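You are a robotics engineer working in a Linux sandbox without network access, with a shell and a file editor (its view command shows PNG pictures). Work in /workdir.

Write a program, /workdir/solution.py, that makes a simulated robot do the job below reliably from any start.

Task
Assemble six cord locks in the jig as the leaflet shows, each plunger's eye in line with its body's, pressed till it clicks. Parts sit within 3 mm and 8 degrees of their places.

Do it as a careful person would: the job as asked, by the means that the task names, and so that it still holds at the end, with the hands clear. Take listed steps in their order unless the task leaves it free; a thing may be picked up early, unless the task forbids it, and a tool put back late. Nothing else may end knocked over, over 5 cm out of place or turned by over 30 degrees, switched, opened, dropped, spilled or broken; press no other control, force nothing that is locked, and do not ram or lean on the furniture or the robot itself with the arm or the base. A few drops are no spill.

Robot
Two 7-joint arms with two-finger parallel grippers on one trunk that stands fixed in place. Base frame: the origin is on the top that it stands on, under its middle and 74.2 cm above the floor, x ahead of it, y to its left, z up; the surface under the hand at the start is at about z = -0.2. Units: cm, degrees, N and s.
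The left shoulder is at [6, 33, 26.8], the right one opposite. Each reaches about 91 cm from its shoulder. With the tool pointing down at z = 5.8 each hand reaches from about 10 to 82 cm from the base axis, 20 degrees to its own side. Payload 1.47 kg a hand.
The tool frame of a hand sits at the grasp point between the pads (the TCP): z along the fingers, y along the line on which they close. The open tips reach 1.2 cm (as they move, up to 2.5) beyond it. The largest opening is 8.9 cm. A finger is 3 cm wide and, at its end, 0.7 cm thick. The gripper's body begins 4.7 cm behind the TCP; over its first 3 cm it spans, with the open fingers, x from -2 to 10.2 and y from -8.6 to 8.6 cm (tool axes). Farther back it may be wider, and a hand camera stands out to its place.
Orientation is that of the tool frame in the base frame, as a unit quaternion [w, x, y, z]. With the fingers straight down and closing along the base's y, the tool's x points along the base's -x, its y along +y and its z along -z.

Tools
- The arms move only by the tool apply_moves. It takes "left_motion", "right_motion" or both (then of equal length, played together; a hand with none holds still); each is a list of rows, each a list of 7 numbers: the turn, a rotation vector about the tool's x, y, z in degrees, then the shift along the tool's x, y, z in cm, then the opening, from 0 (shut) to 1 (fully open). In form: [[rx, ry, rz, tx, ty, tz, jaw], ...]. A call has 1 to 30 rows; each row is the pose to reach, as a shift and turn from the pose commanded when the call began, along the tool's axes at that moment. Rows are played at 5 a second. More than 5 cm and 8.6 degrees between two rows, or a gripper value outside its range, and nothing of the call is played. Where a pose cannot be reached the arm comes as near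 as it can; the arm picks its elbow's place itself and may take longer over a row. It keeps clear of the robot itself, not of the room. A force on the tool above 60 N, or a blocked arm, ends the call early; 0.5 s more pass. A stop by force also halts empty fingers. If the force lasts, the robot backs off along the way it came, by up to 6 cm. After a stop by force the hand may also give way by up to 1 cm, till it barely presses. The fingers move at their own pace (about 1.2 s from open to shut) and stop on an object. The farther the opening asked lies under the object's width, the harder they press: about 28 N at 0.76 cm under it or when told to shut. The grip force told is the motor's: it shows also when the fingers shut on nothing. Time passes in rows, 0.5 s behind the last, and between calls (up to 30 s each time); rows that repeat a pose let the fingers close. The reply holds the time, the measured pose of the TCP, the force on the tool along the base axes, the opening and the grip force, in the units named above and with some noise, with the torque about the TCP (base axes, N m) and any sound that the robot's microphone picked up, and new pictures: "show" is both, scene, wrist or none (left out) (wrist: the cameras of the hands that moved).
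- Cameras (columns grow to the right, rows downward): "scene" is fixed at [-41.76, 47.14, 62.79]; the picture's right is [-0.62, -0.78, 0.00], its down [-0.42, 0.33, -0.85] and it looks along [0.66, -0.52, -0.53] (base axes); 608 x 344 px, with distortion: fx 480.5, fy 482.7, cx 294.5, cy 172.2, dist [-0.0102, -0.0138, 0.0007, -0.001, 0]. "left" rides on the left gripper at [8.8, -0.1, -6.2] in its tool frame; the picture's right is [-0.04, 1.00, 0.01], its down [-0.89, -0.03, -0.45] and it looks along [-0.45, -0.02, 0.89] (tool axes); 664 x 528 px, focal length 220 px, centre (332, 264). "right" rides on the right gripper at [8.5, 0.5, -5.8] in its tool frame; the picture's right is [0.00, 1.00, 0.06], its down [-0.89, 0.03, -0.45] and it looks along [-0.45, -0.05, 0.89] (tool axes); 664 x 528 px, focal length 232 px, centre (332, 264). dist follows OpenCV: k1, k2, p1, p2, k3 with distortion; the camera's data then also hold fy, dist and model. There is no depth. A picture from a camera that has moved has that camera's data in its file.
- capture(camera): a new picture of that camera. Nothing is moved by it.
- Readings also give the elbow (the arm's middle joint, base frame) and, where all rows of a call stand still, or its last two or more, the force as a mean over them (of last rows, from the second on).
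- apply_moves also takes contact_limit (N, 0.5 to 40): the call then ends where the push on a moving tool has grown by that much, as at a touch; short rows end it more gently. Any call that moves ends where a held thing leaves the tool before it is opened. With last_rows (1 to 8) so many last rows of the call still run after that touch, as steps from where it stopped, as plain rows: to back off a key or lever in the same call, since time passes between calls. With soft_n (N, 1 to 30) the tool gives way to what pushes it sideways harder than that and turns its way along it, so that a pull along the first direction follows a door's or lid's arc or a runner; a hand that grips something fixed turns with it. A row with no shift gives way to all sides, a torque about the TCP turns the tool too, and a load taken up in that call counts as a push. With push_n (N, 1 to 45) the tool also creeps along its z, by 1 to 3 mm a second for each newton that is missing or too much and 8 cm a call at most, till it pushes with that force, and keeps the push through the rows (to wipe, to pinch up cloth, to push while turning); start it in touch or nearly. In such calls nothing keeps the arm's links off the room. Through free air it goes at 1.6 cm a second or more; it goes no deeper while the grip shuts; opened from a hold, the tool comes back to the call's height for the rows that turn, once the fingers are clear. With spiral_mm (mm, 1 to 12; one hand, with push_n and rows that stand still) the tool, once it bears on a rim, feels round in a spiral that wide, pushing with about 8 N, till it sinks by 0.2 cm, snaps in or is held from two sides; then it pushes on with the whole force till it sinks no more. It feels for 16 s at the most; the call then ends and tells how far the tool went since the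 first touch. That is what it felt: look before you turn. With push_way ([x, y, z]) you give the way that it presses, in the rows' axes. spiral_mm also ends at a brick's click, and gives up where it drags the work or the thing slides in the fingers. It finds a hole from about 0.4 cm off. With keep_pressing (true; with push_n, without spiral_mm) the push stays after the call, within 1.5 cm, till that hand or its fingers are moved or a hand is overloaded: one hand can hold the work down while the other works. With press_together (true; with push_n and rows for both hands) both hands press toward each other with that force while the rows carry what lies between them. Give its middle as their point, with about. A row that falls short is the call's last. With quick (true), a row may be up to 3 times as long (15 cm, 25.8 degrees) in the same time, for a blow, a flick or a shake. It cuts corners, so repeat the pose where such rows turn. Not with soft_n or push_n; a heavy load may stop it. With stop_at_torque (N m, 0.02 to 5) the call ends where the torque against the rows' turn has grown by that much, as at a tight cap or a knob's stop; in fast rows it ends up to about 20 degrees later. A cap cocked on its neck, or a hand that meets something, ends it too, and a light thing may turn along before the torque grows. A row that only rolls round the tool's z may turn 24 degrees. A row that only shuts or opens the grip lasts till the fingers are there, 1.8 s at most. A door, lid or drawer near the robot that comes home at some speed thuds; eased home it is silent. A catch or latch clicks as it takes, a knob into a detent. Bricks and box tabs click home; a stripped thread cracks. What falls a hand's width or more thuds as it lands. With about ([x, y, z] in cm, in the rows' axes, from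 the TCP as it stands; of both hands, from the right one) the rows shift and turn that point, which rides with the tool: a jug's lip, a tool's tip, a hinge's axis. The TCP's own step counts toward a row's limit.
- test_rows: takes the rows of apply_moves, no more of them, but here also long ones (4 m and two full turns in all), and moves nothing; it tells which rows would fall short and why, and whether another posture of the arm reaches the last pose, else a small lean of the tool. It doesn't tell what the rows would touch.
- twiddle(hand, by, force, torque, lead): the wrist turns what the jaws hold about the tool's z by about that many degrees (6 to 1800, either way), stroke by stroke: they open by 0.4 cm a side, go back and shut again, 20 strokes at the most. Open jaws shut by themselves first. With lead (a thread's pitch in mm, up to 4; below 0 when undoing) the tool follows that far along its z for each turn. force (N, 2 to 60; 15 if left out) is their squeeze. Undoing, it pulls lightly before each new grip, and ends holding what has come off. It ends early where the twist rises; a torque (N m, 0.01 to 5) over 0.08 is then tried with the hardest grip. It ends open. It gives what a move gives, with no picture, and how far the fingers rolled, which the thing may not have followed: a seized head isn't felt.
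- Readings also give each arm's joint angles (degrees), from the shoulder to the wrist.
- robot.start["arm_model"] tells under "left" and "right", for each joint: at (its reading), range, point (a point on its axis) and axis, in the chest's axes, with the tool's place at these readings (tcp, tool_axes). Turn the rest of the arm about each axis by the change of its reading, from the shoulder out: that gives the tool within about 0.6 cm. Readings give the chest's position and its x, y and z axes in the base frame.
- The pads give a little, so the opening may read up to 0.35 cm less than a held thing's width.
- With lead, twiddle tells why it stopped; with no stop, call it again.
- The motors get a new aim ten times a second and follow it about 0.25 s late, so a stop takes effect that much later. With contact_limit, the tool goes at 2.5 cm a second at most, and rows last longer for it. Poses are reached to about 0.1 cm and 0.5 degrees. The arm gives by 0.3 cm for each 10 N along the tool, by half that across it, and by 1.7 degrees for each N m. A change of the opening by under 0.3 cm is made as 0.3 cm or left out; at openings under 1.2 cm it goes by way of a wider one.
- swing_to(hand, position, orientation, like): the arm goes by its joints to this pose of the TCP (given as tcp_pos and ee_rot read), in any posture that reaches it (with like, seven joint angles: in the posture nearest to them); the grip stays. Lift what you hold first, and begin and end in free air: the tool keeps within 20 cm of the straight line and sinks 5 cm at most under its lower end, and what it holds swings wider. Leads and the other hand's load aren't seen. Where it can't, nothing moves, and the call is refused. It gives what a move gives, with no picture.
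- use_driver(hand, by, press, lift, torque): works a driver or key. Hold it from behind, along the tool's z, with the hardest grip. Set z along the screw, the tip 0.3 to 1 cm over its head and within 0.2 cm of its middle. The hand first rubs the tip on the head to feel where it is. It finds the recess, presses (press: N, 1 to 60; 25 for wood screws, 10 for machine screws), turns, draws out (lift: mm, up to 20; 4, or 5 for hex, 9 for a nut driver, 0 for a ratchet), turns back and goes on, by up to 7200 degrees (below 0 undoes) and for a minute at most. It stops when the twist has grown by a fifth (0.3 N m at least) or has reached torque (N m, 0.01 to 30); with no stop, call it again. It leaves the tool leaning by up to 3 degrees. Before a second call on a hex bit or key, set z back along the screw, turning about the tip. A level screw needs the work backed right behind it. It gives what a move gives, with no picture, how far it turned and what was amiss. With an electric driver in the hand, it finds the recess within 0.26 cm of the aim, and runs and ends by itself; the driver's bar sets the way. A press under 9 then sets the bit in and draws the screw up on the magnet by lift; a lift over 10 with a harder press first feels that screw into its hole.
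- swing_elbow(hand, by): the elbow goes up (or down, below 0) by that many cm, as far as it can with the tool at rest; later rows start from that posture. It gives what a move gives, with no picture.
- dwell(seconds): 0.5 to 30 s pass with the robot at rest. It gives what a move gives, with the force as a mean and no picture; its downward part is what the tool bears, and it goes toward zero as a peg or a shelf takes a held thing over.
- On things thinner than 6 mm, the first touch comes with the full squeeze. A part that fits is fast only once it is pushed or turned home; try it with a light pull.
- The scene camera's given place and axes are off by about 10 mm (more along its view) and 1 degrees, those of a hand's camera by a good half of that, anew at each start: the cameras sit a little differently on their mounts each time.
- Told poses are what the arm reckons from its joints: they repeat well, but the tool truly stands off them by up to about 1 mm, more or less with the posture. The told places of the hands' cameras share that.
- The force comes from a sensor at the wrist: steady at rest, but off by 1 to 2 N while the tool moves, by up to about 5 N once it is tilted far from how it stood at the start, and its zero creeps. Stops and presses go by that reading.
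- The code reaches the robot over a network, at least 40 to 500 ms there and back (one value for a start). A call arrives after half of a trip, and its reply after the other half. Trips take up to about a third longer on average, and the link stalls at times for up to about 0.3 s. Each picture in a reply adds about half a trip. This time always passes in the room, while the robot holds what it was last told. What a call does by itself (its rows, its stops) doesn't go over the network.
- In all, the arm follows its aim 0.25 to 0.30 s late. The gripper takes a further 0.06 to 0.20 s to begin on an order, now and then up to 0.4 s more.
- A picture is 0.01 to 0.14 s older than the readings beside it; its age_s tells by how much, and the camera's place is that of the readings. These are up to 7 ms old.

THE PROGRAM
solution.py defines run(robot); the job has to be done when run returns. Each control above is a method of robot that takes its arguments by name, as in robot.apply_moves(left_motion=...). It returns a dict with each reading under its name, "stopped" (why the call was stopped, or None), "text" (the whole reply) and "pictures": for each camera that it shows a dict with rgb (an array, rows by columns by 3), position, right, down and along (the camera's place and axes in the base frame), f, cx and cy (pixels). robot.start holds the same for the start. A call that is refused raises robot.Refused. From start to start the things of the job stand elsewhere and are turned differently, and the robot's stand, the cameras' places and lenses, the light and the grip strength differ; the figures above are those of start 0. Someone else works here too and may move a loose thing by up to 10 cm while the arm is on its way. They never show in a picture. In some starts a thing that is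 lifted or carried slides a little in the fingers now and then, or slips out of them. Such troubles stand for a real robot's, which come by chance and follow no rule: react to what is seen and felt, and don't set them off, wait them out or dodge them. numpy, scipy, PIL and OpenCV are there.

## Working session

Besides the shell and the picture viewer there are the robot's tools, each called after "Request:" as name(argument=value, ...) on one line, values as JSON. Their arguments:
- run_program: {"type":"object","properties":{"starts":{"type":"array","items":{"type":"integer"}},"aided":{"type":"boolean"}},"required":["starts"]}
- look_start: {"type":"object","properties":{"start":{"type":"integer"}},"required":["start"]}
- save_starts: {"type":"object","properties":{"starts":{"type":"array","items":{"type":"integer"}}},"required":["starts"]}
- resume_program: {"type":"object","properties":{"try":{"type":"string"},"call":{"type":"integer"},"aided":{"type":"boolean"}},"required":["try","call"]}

Start 0 reads:
time_s: 0.0
left_tcp_pos: [42.02, 19.21, 29.81]
left_ee_rot: [-0.001, 0.001, 1.0, 0.0]
left_ft_force: [0.0, 0.0, 0.0]
left_wrist_torque: [0.0, 0.0, 0.0]
left_finger_gap: 8.89
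left_grasp_force: 0.0
left_joint angles: [72.2, -25.8, -42.3, 123.0, -17.5, 77.3, -143.3]
left_elbow: [6.51, 42.92, 54.9]
right_tcp_pos: [43.46, -15.87, 27.86]
right_ee_rot: [0.0, -0.001, 1.0, -0.001]
right_ft_force: [0.0, 0.0, 0.0]
right_wrist_torque: [0.0, 0.0, 0.0]
right_finger_gap: 8.89
right_grasp_force: 0.0
right_joint angles: [66.3, -16.3, -37.3, 121.7, -10.4, 71.7, -146.6]
right_elbow: [7.21, -38.11, 56.1]
chest position: [-0.01, -0.01, 26.82]
chest axes: [[1.0, 0.0004, 0.0], [-0.0004, 1.0, 0.0], [0.0, 0.0, 1.0]]
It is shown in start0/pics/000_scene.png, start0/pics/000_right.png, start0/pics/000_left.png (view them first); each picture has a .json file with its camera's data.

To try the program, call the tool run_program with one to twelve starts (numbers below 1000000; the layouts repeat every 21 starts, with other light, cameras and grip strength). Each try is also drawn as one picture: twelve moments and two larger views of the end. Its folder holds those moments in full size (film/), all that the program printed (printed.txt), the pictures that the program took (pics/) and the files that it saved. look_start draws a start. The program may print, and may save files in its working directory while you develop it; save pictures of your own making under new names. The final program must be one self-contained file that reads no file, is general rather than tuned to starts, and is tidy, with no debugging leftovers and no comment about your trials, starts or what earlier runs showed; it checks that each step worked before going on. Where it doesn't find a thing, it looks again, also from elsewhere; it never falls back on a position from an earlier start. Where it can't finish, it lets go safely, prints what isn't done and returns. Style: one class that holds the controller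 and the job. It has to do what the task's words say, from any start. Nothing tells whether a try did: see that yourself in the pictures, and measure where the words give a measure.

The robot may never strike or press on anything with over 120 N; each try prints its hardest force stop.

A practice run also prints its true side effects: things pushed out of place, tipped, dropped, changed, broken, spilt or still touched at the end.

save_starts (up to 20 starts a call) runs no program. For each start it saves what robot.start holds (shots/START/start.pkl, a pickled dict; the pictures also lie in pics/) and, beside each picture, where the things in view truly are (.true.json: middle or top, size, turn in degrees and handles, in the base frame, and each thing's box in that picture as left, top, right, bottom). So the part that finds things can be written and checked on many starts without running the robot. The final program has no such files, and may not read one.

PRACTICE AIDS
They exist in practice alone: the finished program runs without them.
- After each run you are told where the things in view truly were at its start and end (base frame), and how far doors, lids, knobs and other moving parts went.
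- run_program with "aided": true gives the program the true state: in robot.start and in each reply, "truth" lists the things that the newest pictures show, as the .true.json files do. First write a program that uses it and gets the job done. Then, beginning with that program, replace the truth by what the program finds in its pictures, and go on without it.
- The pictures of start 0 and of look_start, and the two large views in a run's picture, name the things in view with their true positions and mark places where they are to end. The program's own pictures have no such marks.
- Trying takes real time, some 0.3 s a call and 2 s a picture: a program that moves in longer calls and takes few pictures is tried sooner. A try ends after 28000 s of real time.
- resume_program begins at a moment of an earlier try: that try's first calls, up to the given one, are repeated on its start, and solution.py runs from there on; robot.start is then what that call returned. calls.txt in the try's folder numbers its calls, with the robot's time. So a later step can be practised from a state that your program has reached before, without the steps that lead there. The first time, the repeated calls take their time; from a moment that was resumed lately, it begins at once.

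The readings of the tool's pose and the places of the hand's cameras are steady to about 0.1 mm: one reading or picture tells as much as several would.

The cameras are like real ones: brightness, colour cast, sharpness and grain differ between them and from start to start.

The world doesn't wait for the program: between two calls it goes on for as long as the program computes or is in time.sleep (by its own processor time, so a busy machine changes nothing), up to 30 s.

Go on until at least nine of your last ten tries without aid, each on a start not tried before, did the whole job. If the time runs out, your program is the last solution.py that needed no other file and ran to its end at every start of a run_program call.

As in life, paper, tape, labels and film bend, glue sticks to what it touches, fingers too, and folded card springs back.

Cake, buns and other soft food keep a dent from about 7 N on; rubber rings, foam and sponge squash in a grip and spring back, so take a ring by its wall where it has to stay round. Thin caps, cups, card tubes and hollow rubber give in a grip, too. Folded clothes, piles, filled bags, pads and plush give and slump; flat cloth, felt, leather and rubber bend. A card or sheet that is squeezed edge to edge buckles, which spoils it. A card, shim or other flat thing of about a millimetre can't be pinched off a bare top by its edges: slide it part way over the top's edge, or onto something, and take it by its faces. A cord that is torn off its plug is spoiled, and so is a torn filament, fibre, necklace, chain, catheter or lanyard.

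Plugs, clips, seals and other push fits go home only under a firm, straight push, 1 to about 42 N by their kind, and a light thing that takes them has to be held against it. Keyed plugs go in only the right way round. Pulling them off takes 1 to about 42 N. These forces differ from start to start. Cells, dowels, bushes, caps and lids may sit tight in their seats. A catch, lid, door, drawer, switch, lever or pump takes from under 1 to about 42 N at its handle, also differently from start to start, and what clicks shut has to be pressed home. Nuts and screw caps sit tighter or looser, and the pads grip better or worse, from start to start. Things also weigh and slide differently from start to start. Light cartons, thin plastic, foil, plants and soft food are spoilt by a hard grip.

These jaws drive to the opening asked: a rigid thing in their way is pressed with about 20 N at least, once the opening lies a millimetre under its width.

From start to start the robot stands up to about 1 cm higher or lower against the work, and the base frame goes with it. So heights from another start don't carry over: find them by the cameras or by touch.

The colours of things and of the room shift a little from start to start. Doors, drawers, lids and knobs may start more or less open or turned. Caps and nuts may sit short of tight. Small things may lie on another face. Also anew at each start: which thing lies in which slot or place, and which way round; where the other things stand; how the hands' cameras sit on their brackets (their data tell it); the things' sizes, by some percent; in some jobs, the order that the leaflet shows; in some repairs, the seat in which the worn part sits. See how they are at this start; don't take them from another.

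```bash
cd /workdir && ls -laR . | head -50 && cat start0/pics/*.json; nproc; free -g; python3 -c "import cv2, scipy, numpy; print(cv2.__version__, scipy.__version__, numpy.__version__)"
```

```text
.:
total 16
drwxr-xr-x  4 agent agent 4096 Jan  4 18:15 .
drwxr-xr-x 22 root  root  4096 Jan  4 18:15 ..
drwxr-xr-x  2 agent agent 4096 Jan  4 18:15 pics
drwxr-xr-x  3 agent agent 4096 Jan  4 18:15 start0

./pics:
total 8
drwxr-xr-x 2 agent agent 4096 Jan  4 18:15 .
drwxr-xr-x 4 agent agent 4096 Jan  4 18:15 ..

./start0:
total 12
drwxr-xr-x 3 agent agent 4096 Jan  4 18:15 .
drwxr-xr-x 4 agent agent 4096 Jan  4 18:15 ..
drwxr-xr-x 2 agent agent 4096 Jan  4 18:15 pics

./start0/pics:
total 1408
drwxr-xr-x 2 agent agent   4096 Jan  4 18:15 .
drwxr-xr-x 3 agent agent   4096 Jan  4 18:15 ..
-rw-r--r-- 1 agent agent    197 Jan  1  1970 000_left.json
-rw-r--r-- 1 agent agent 576789 Jan  1  1970 000_left.png
-rw-r--r-- 1 agent agent    197 Jan  1  1970 000_right.json
-rw-r--r-- 1 agent agent 504180 Jan  1  1970 000_right.png
-rw-r--r-- 1 agent agent    276 Jan  1  1970 000_scene.json
-rw-r--r-- 1 agent agent 332451 Jan  1  1970 000_scene.png
{"position": [33.13, 19.18, 35.84], "right": [0.0432, 0.9991, -0.0045], "down": [0.8925, -0.0364, 0.4496], "along": [0.4491, -0.0234, -0.8932], "f": 220.4, "cx": 332.0, "cy": 264.0, "age_s": 0.035}{"position": [35.06, -15.44, 33.81], "right": [-0.0048, 0.9984, -0.0567], "down": [0.8922, 0.0299, 0.4508], "along": [0.4517, -0.0484, -0.8908], "f": 232.0, "cx": 332.0, "cy": 264.0, "age_s": 0.02}{"position": [-41.76, 47.14, 62.79], "right": [-0.6201, -0.7845, 0.0], "down": [-0.4182, 0.3306, -0.8461], "along": [0.6638, -0.5246, -0.5331], "f": 480.5, "cx": 294.5, "cy": 172.2, "fy": 482.7, "dist": [-0.0102, -0.0138, 0.0007, -0.001, 0], "model": "radial",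 "age_s": 0.042}2
               total        used        free      shared  buff/cache   available
Mem:               3           0           3           0           0           3
Swap:              0           0           0
4.12.0 1.16.1 2.3.5
```

View /workdir/start0/pics/000_scene.png

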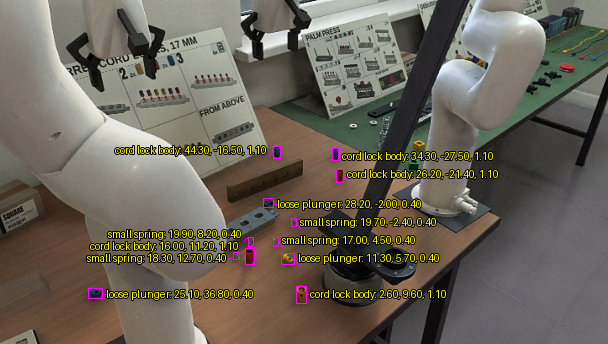

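View /workdir/start0/pics/000_right.png

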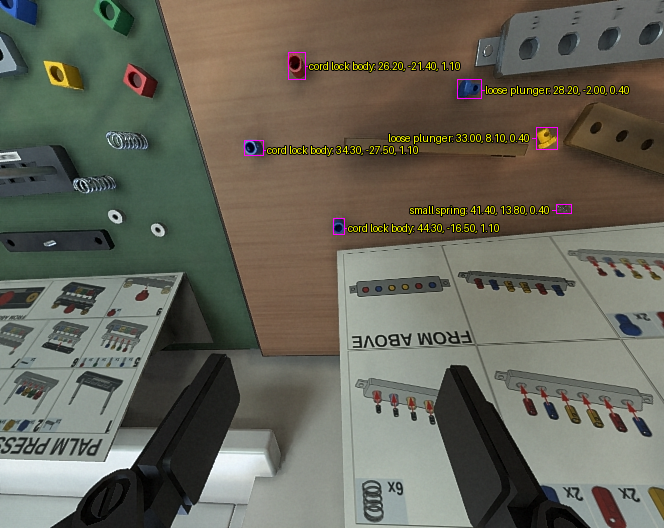

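View /workdir/start0/pics/000_left.png

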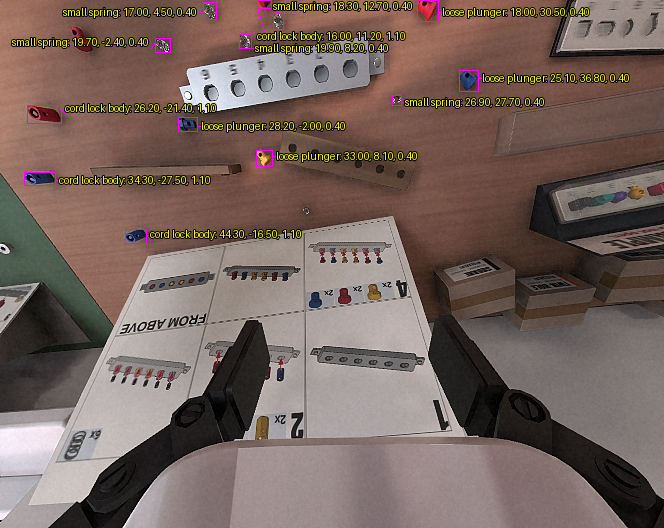

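Request:
save_starts(starts=[0,1,2,3,4,5,6,7,8,9,10,11,12,13,14,15,16,17,18,19])

```text
shots/0: start.pkl, pics/000_scene.true.json, pics/000_right.true.json, pics/000_left.true.json
shots/1: start.pkl, pics/000_scene.true.json, pics/000_right.true.json, pics/000_left.true.json
shots/2: start.pkl, pics/000_scene.true.json, pics/000_right.true.json, pics/000_left.true.json
shots/3: start.pkl, pics/000_scene.true.json, pics/000_right.true.json, pics/000_left.true.json
shots/4: start.pkl, pics/000_scene.true.json, pics/000_right.true.json, pics/000_left.true.json
shots/5: start.pkl, pics/000_scene.true.json, pics/000_right.true.json, pics/000_left.true.json
shots/6: start.pkl, pics/000_scene.true.json, pics/000_right.true.json, pics/000_left.true.json
shots/7: start.pkl, pics/000_scene.true.json, pics/000_right.true.json, pics/000_left.true.json
shots/8: start.pkl, pics/000_scene.true.json, pics/000_right.true.json, pics/000_left.true.json
shots/9: start.pkl, pics/000_scene.true.json, pics/000_right.true.json, pics/000_left.true.json
shots/10: start.pkl, pics/000_scene.true.json, pics/000_right.true.json, pics/000_left.true.json
shots/11: start.pkl, pics/000_scene.true.json, pics/000_right.true.json, pics/000_left.true.json
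shots/12: start.pkl, pics/000_scene.true.json, pics/000_right.true.json, pics/000_left.true.json
shots/13: start.pkl, pics/000_scene.true.json, pics/000_right.true.json, pics/000_left.true.json
shots/14: start.pkl, pics/000_scene.true.json, pics/000_right.true.json, pics/000_left.true.json
shots/15: start.pkl, pics/000_scene.true.json, pics/000_right.true.json, pics/000_left.true.json
shots/16: start.pkl, pics/000_scene.true.json, pics/000_right.true.json, pics/000_left.true.json
shots/17: start.pkl, pics/000_scene.true.json, pics/000_right.true.json, pics/000_left.true.json
shots/18: start.pkl, pics/000_scene.true.json, pics/000_right.true.json, pics/000_left.true.json
shots/19: start.pkl, pics/000_scene.true.json, pics/000_right.true.json, pics/000_left.true.json
```

Request:
look_start(start=1)

```text
time_s: 0.0
left_tcp_pos: [41.59, 20.33, 26.41]
left_ee_rot: [0.0, -0.002, 1.0, 0.0]
left_ft_force: [0.0, 0.0, 0.0]
left_wrist_torque: [0.0, 0.0, 0.0]
left_finger_gap: 8.87
left_grasp_force: 0.1
left_joint angles: [72.2, -28.0, -44.5, 129.4, -20.2, 72.5, -142.3]
left_elbow: [6.31, 44.11, 54.41]
right_tcp_pos: [41.25, -21.0, 28.12]
right_ee_rot: [0.0, 0.0, 1.0, 0.0]
right_ft_force: [0.0, 0.0, 0.0]
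right_wrist_torque: [0.0, 0.0, 0.0]
right_finger_gap: 8.87
right_grasp_force: 0.0
right_joint angles: [65.2, -27.3, -38.5, 128.0, -17.3, 74.7, -145.5]
right_elbow: [4.88, -43.3, 54.69]
chest position: [0.01, -0.02, 26.79]
chest axes: [[1.0, 0.0004, 0.0], [-0.0004, 1.0, 0.0], [0.0, 0.0, 1.0]]
pictures: runs/002_start1/pics/000_scene.png, runs/002_start1/pics/000_right.png, runs/002_start1/pics/000_left.png
```

```bash
cd /workdir && ls shots/0/pics; for f in shots/0/pics/*.true.json; do echo $f; cat $f; echo; done; python3 -c "
import pickle
s=pickle.load(open('shots/0/start.pkl','rb'))
for k,v in s.items():
    if k=='pictures':
        for c,p in v.items():
            print(c,{a:(b.shape if hasattr(b,'shape') and b.ndim>1 else b) for a,b in p.items()})
    else: print(k,repr(v))
"
```

```text
000_left.json
000_left.png
000_left.true.json
000_right.json
000_right.png
000_right.true.json
000_scene.json
000_scene.png
000_scene.true.json
shots/0/pics/000_left.true.json
{"time_s": 0.0, "things": [{"name": "cord lock body", "centre": [34.3, -27.5, 1.1], "size": [1.7, 1.5, 2.6], "yaw": -164.0, "tilt": 0, "foot_top_z": [-0.2, 2.3], "box": [24, 172, 55, 185]}, {"name": "small spring", "centre": [26.9, 27.7, 0.4], "size": [1.0, 1.0, 1.3], "yaw": 83.0, "tilt": 0, "foot_top_z": [-0.2, 1.1], "box": [392, 95, 401, 105]}, {"name": "cord lock body", "centre": [16.0, 11.2, 1.1], "size": [1.7, 1.5, 2.6], "yaw": 127.0, "tilt": 0, "foot_top_z": [-0.2, 2.3], "box": [257, 0, 271, 8]}, {"name": "small spring", "centre": [19.7, -2.4, 0.4], "size": [1.0, 1.0, 1.3], "yaw": 29.0, "tilt": 0, "foot_top_z": [-0.2, 1.1], "box": [155, 38, 170, 52]}, {"name": "small spring", "centre": [19.9, 8.2, 0.4], "size": [1.0, 1.0, 1.3], "yaw": 125.0, "tilt": 0, "foot_top_z": [-0.2, 1.1], "box": [239, 34, 251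, 48]}, {"name": "cord lock body", "centre": [2.6, 9.6, 1.1], "size": [1.7, 1.5, 2.6], "yaw": 50.0, "tilt": 0, "foot_top_z": [-0.2, 2.3]}, {"name": "small spring", "centre": [18.3, 12.7, 0.4], "size": [1.0, 1.0, 1.3], "yaw": 54.0, "tilt": 0, "foot_top_z": [-0.2, 1.1], "box": [273, 13, 283, 29]}, {"name": "cord lock body", "centre": [44.3, -16.5, 1.1], "size": [1.7, 1.5, 2.6], "yaw": 9.0, "tilt": 0, "foot_top_z": [-0.2, 2.3], "box": [125, 229, 146, 243]}, {"name": "small spring", "centre": [41.4, 13.8, 0.4], "size": [1.0, 1.0, 1.3], "yaw": -4.0, "tilt": 0, "foot_top_z": [-0.2, 1.1]}, {"name": "cord lock body", "centre": [26.2, -21.4, 1.1], "size": [1.7, 1.5, 2.6], "yaw": 176.0, "tilt": 0, "foot_top_z": [-0.2, 2.3], "box": [27, 105, 61, 123]}, {"name": "small spring", "centre": [17.0, 4.5, 0.4], "size": [1.0, 1.0, 1.3], "yaw": -68.0, "tilt": 0, "foot_top_z": [-0.2, 1.1], "box": [203, 2, 216, 19]}, {"name": "loose plunger", "centre": [28.2, -2.0, 0.4], "size": [1.7, 1.5, 2.0], "yaw": 179.0, "tilt": 81, "foot_top_z": [-0.4, 1.3], "box": [178, 117, 197, 131]}, {"name": "loose plunger", "centre": [18.0, 30.5, 0.4], "size": [1.7, 1.5, 2.0], "yaw": 150.0, "tilt": 81, "foot_top_z": [-0.4, 1.3], "box": [417, 0, 438, 21]}, {"name": "loose plunger", "centre": [11.3, 5.7, 0.4], "size": [1.7, 1.5, 2.0], "yaw": 107.0, "tilt": 81, "foot_top_z": [-0.4, 1.3]}, {"name": "loose plunger", "centre": [33.0, 8.1, 0.4], "size": [1.7, 1.5, 2.0], "yaw": 128.0, "tilt": 81, "foot_top_z": [-0.4, 1.3], "box": [256, 150, 272, 166]}, {"name": "loose plunger", "centre": [25.1, 36.8, 0.4], "size": [1.7, 1.5, 2.0], "yaw": 139.0, "tilt": 81, "foot_top_z": [-0.4, 1.3], "box": [459, 70, 478, 91]}]}
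shots/0/pics/000_right.true.json
{"time_s": 0.0, "things": [{"name": "cord lock body", "centre": [34.3, -27.5, 1.1], "size": [1.7, 1.5, 2.6], "yaw": -164.0, "tilt": 0, "foot_top_z": [-0.2, 2.3], "box": [244, 140, 263, 155]}, {"name": "small spring", "centre": [26.9, 27.7, 0.4], "size": [1.0, 1.0, 1.3], "yaw": 83.0, "tilt": 0, "foot_top_z": [-0.2, 1.1]}, {"name": "cord lock body", "centre": [16.0, 11.2, 1.1], "size": [1.7, 1.5, 2.6], "yaw": 127.0, "tilt": 0, "foot_top_z": [-0.2, 2.3]}, {"name": "small spring", "centre": [19.7, -2.4, 0.4], "size": [1.0, 1.0, 1.3], "yaw": 29.0, "tilt": 0, "foot_top_z": [-0.2, 1.1]}, {"name": "small spring", "centre": [19.9, 8.2, 0.4], "size": [1.0, 1.0, 1.3], "yaw": 125.0, "tilt": 0, "foot_top_z": [-0.2, 1.1]}, {"name": "cord lock body", "centre": [2.6, 9.6, 1.1], "size": [1.7, 1.5, 2.6], "yaw": 50.0, "tilt": 0, "foot_top_z": [-0.2, 2.3]}, {"name": "small spring", "centre": [18.3, 12.7, 0.4], "size": [1.0, 1.0, 1.3], "yaw": 54.0, "tilt": 0, "foot_top_z": [-0.2, 1.1]}, {"name": "cord lock body", "centre": [44.3, -16.5, 1.1], "size": [1.7, 1.5, 2.6], "yaw": 9.0, "tilt": 0, "foot_top_z": [-0.2, 2.3], "box": [333, 218, 344, 234]}, {"name": "small spring", "centre": [41.4, 13.8, 0.4], "size": [1.0, 1.0, 1.3], "yaw": -4.0, "tilt": 0, "foot_top_z": [-0.2, 1.1], "box": [556, 204, 571, 213]}, {"name": "cord lock body", "centre": [26.2, -21.4, 1.1], "size": [1.7, 1.5, 2.6], "yaw": 176.0, "tilt": 0, "foot_top_z": [-0.2, 2.3], "box": [288, 52, 305, 79]}, {"name": "small spring", "centre": [17.0, 4.5, 0.4], "size": [1.0, 1.0, 1.3], "yaw": -68.0, "tilt": 0, "foot_top_z": [-0.2, 1.1]}, {"name": "loose plunger", "centre": [28.2, -2.0, 0.4], "size": [1.7, 1.5, 2.0], "yaw": 179.0, "tilt": 81, "foot_top_z": [-0.4, 1.3], "box": [457, 79, 481, 98]}, {"name": "loose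 plunger", "centre": [18.0, 30.5, 0.4], "size": [1.7, 1.5, 2.0], "yaw": 150.0, "tilt": 81, "foot_top_z": [-0.4, 1.3]}, {"name": "loose plunger", "centre": [11.3, 5.7, 0.4], "size": [1.7, 1.5, 2.0], "yaw": 107.0, "tilt": 81, "foot_top_z": [-0.4, 1.3]}, {"name": "loose plunger", "centre": [33.0, 8.1, 0.4], "size": [1.7, 1.5, 2.0], "yaw": 128.0, "tilt": 81, "foot_top_z": [-0.4, 1.3], "box": [536, 127, 557, 149]}, {"name": "loose plunger", "centre": [25.1, 36.8, 0.4], "size": [1.7, 1.5, 2.0], "yaw": 139.0, "tilt": 81, "foot_top_z": [-0.4, 1.3]}]}
shots/0/pics/000_scene.true.json
{"time_s": 0.0, "things": [{"name": "cord lock body", "centre": [34.3, -27.5, 1.1], "size": [1.7, 1.5, 2.6], "yaw": -164.0, "tilt": 0, "foot_top_z": [-0.2, 2.3], "box": [332, 148, 338, 160]}, {"name": "small spring", "centre": [26.9, 27.7, 0.4], "size": [1.0, 1.0, 1.3], "yaw": 83.0, "tilt": 0, "foot_top_z": [-0.2, 1.1]}, {"name": "cord lock body", "centre": [16.0, 11.2, 1.1], "size": [1.7, 1.5, 2.6], "yaw": 127.0, "tilt": 0, "foot_top_z": [-0.2, 2.3], "box": [245, 248, 254, 264]}, {"name": "small spring", "centre": [19.7, -2.4, 0.4], "size": [1.0, 1.0, 1.3], "yaw": 29.0, "tilt": 0, "foot_top_z": [-0.2, 1.1], "box": [291, 218, 296, 226]}, {"name": "small spring", "centre": [19.9, 8.2, 0.4], "size": [1.0, 1.0, 1.3], "yaw": 125.0, "tilt": 0, "foot_top_z": [-0.2, 1.1], "box": [248, 237, 253, 246]}, {"name": "cord lock body", "centre": [2.6, 9.6, 1.1], "size": [1.7, 1.5, 2.6], "yaw": 50.0, "tilt": 0, "foot_top_z": [-0.2, 2.3], "box": [296, 286, 306, 303]}, {"name": "small spring", "centre": [18.3, 12.7, 0.4], "size": [1.0, 1.0, 1.3], "yaw": 54.0, "tilt": 0, "foot_top_z": [-0.2, 1.1], "box": [233, 252, 239, 259]}, {"name": "cord lock body", "centre": [44.3, -16.5, 1.1], "size": [1.7, 1.5, 2.6], "yaw": 9.0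, "tilt": 0, "foot_top_z": [-0.2, 2.3], "box": [273, 146, 280, 158]}, {"name": "small spring", "centre": [41.4, 13.8, 0.4], "size": [1.0, 1.0, 1.3], "yaw": -4.0, "tilt": 0, "foot_top_z": [-0.2, 1.1]}, {"name": "cord lock body", "centre": [26.2, -21.4, 1.1], "size": [1.7, 1.5, 2.6], "yaw": 176.0, "tilt": 0, "foot_top_z": [-0.2, 2.3], "box": [336, 169, 343, 182]}, {"name": "small spring", "centre": [17.0, 4.5, 0.4], "size": [1.0, 1.0, 1.3], "yaw": -68.0, "tilt": 0, "foot_top_z": [-0.2, 1.1], "box": [273, 237, 278, 246]}, {"name": "loose plunger", "centre": [28.2, -2.0, 0.4], "size": [1.7, 1.5, 2.0], "yaw": 179.0, "tilt": 81, "foot_top_z": [-0.4, 1.3], "box": [263, 198, 273, 207]}, {"name": "loose plunger", "centre": [18.0, 30.5, 0.4], "size": [1.7, 1.5, 2.0], "yaw": 150.0, "tilt": 81, "foot_top_z": [-0.4, 1.3]}, {"name": "loose plunger", "centre": [11.3, 5.7, 0.4], "size": [1.7, 1.5, 2.0], "yaw": 107.0, "tilt": 81, "foot_top_z": [-0.4, 1.3], "box": [281, 253, 294, 264]}, {"name": "loose plunger", "centre": [33.0, 8.1, 0.4], "size": [1.7, 1.5, 2.0], "yaw": 128.0, "tilt": 81, "foot_top_z": [-0.4, 1.3]}, {"name": "loose plunger", "centre": [25.1, 36.8, 0.4], "size": [1.7, 1.5, 2.0], "yaw": 139.0, "tilt": 81, "foot_top_z": [-0.4, 1.3], "box": [88, 288, 102, 298]}]}
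stopped None
text 'time_s: 0.0\nleft_tcp_pos: [42.02, 19.21, 29.81]\nleft_ee_rot: [-0.001, 0.001, 1.0, 0.0]\nleft_ft_force: [0.0, 0.0, 0.0]\nleft_wrist_torque: [0.0, 0.0, 0.0]\nleft_finger_gap: 8.89\nleft_grasp_force: 0.0\nleft_joint angles: [72.2, -25.8, -42.3, 123.0, -17.5, 77.3, -143.3]\nleft_elbow: [6.51, 42.92, 54.9]\nright_tcp_pos: [43.46, -15.87, 27.86]\nright_ee_rot: [0.0, -0.001, 1.0, -0.001]\nright_ft_force: [0.0, 0.0, 0.0]\nright_wrist_torque: [0.0, 0.0, 0.0]\nright_finger_gap: 8.89\nright_grasp_force: 0.0\nright_joint angles: [66.3, -16.3, -37.3, 121.7, -10.4, 71.7, -146.6]\nright_elbow: [7.21, -38.11, 56.1]\nchest position: [-0.01, -0.01, 26.82]\nchest axes: [[1.0, 0.0004, 0.0], [-0.0004, 1.0, 0.0], [0.0, 0.0, 1.0]]'
time_s 0.0
left_tcp_pos [42.02, 19.21, 29.81]
left_ee_rot [-0.001, 0.001, 1.0, 0.0]
left_ft_force [0.0, 0.0, 0.0]
left_wrist_torque [0.0, 0.0, 0.0]
left_finger_gap 8.89
left_grasp_force 0.0
left_joint angles [72.2, -25.8, -42.3, 123.0, -17.5, 77.3, -143.3]
left_elbow [6.51, 42.92, 54.9]
right_tcp_pos [43.46, -15.87, 27.86]
right_ee_rot [0.0, -0.001, 1.0, -0.001]
right_ft_force [0.0, 0.0, 0.0]
right_wrist_torque [0.0, 0.0, 0.0]
right_finger_gap 8.89
right_grasp_force 0.0
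right_joint angles [66.3, -16.3, -37.3, 121.7, -10.4, 71.7, -146.6]
right_elbow [7.21, -38.11, 56.1]
chest position [-0.01, -0.01, 26.82]
chest axes [[1.0, 0.0004, 0.0], [-0.0004, 1.0, 0.0], [0.0, 0.0, 1.0]]
scene {'position': array([-41.76,  47.14,  62.79]), 'right': array([-0.6201, -0.7845,  0.    ]), 'down': array([-0.4182,  0.3306, -0.8461]), 'along': array([ 0.6638, -0.5246, -0.5331]), 'f': 480.5, 'cx': 294.5, 'cy': 172.2, 'fy': 482.7, 'dist': array([-0.0102, -0.0138,  0.0007, -0.001 ,  0.    ]), 'model': 'radial', 'age_s': 0.042, 'rgb': (344, 608, 3)}
right {'position': array([ 35.06, -15.44,  33.81]), 'right': array([-0.0048,  0.9984, -0.0567]), 'down': array([0.8922, 0.0299, 0.4508]), 'along': array([ 0.4517, -0.0484, -0.8908]), 'f': 232.0, 'cx': 332.0, 'cy': 264.0, 'age_s': 0.02, 'rgb': (528, 664, 3)}
left {'position': array([33.13, 19.18, 35.84]), 'right': array([ 0.0432,  0.9991, -0.0045]), 'down': array([ 0.8925, -0.0364,  0.4496]), 'along': array([ 0.4491, -0.0234, -0.8932]), 'f': 220.4, 'cx': 332.0, 'cy': 264.0, 'age_s': 0.035, 'rgb': (528, 664, 3)}
arm_model {'left': {'at': [72.22, -25.82, -42.34, 123.04, -17.47, 77.28, -143.27], 'range': [[-175.0, 175.0], [-116.0, 118.0], [-175.0, 175.0], [-3.0, 181.0], [-175.0, 175.0], [-95.0, 178.0], [-175.0, 175.0]], 'point': [[6.0, 33.0, 0.0], [6.0, 33.0, 0.0], [2.1, 45.15, 26.38], [6.54, 42.9, 28.07], [35.97, 23.76, 27.71], [35.97, 23.76, 27.71], [42.05, 19.2, 18.0]], 'axis': [[0.0, 0.0, -1.0], [0.9522, 0.3054, 0.0], [0.133, -0.4147, -0.9002], [0.5187, 0.8031, -0.2933], [-0.7805, 0.5848, 0.221], [0.5995, 0.8004, -0.0006], [0.0009, 0.0, 1.0]], 'slides': [False, False, False, False, False, False, False], 'tcp': [42.03, 19.2, 3.03], 'tool_axes': [[-1.0, 0.0018, 0.0009], [0.0018, 1.0, 0.0], [-0.0009, 0.0, -1.0]]}, 'right':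 {'at': [66.34, -16.29, -37.32, 121.7, -10.38, 71.71, -146.59], 'range': [[-175.0, 175.0], [-116.0, 118.0], [-175.0, 175.0], [-3.0, 181.0], [-175.0, 175.0], [-95.0, 178.0], [-175.0, 175.0]], 'point': [[6.0, -33.0, 0.0], [6.0, -33.0, 0.0], [2.7, -40.53, 28.13], [7.23, -38.13, 29.3], [37.12, -20.06, 25.76], [37.12, -20.06, 25.76], [43.47, -15.88, 16.05]], 'axis': [[0.0, 0.0, 1.0], [-0.9159, 0.4013, 0.0], [-0.1126, -0.2569, 0.9599], [-0.495, 0.8521, 0.17], [0.7922, 0.5229, -0.3146], [-0.5512, 0.8344, -0.001], [-0.0001, -0.0013, -1.0]], 'slides': [False, False, False, False, False, False, False], 'tcp': [43.46, -15.9, 1.07], 'tool_axes': [[-1.0, -0.0007, 0.0001], [-0.0007, 1.0, -0.0013], [-0.0001, -0.0013, -1.0]]}}
```

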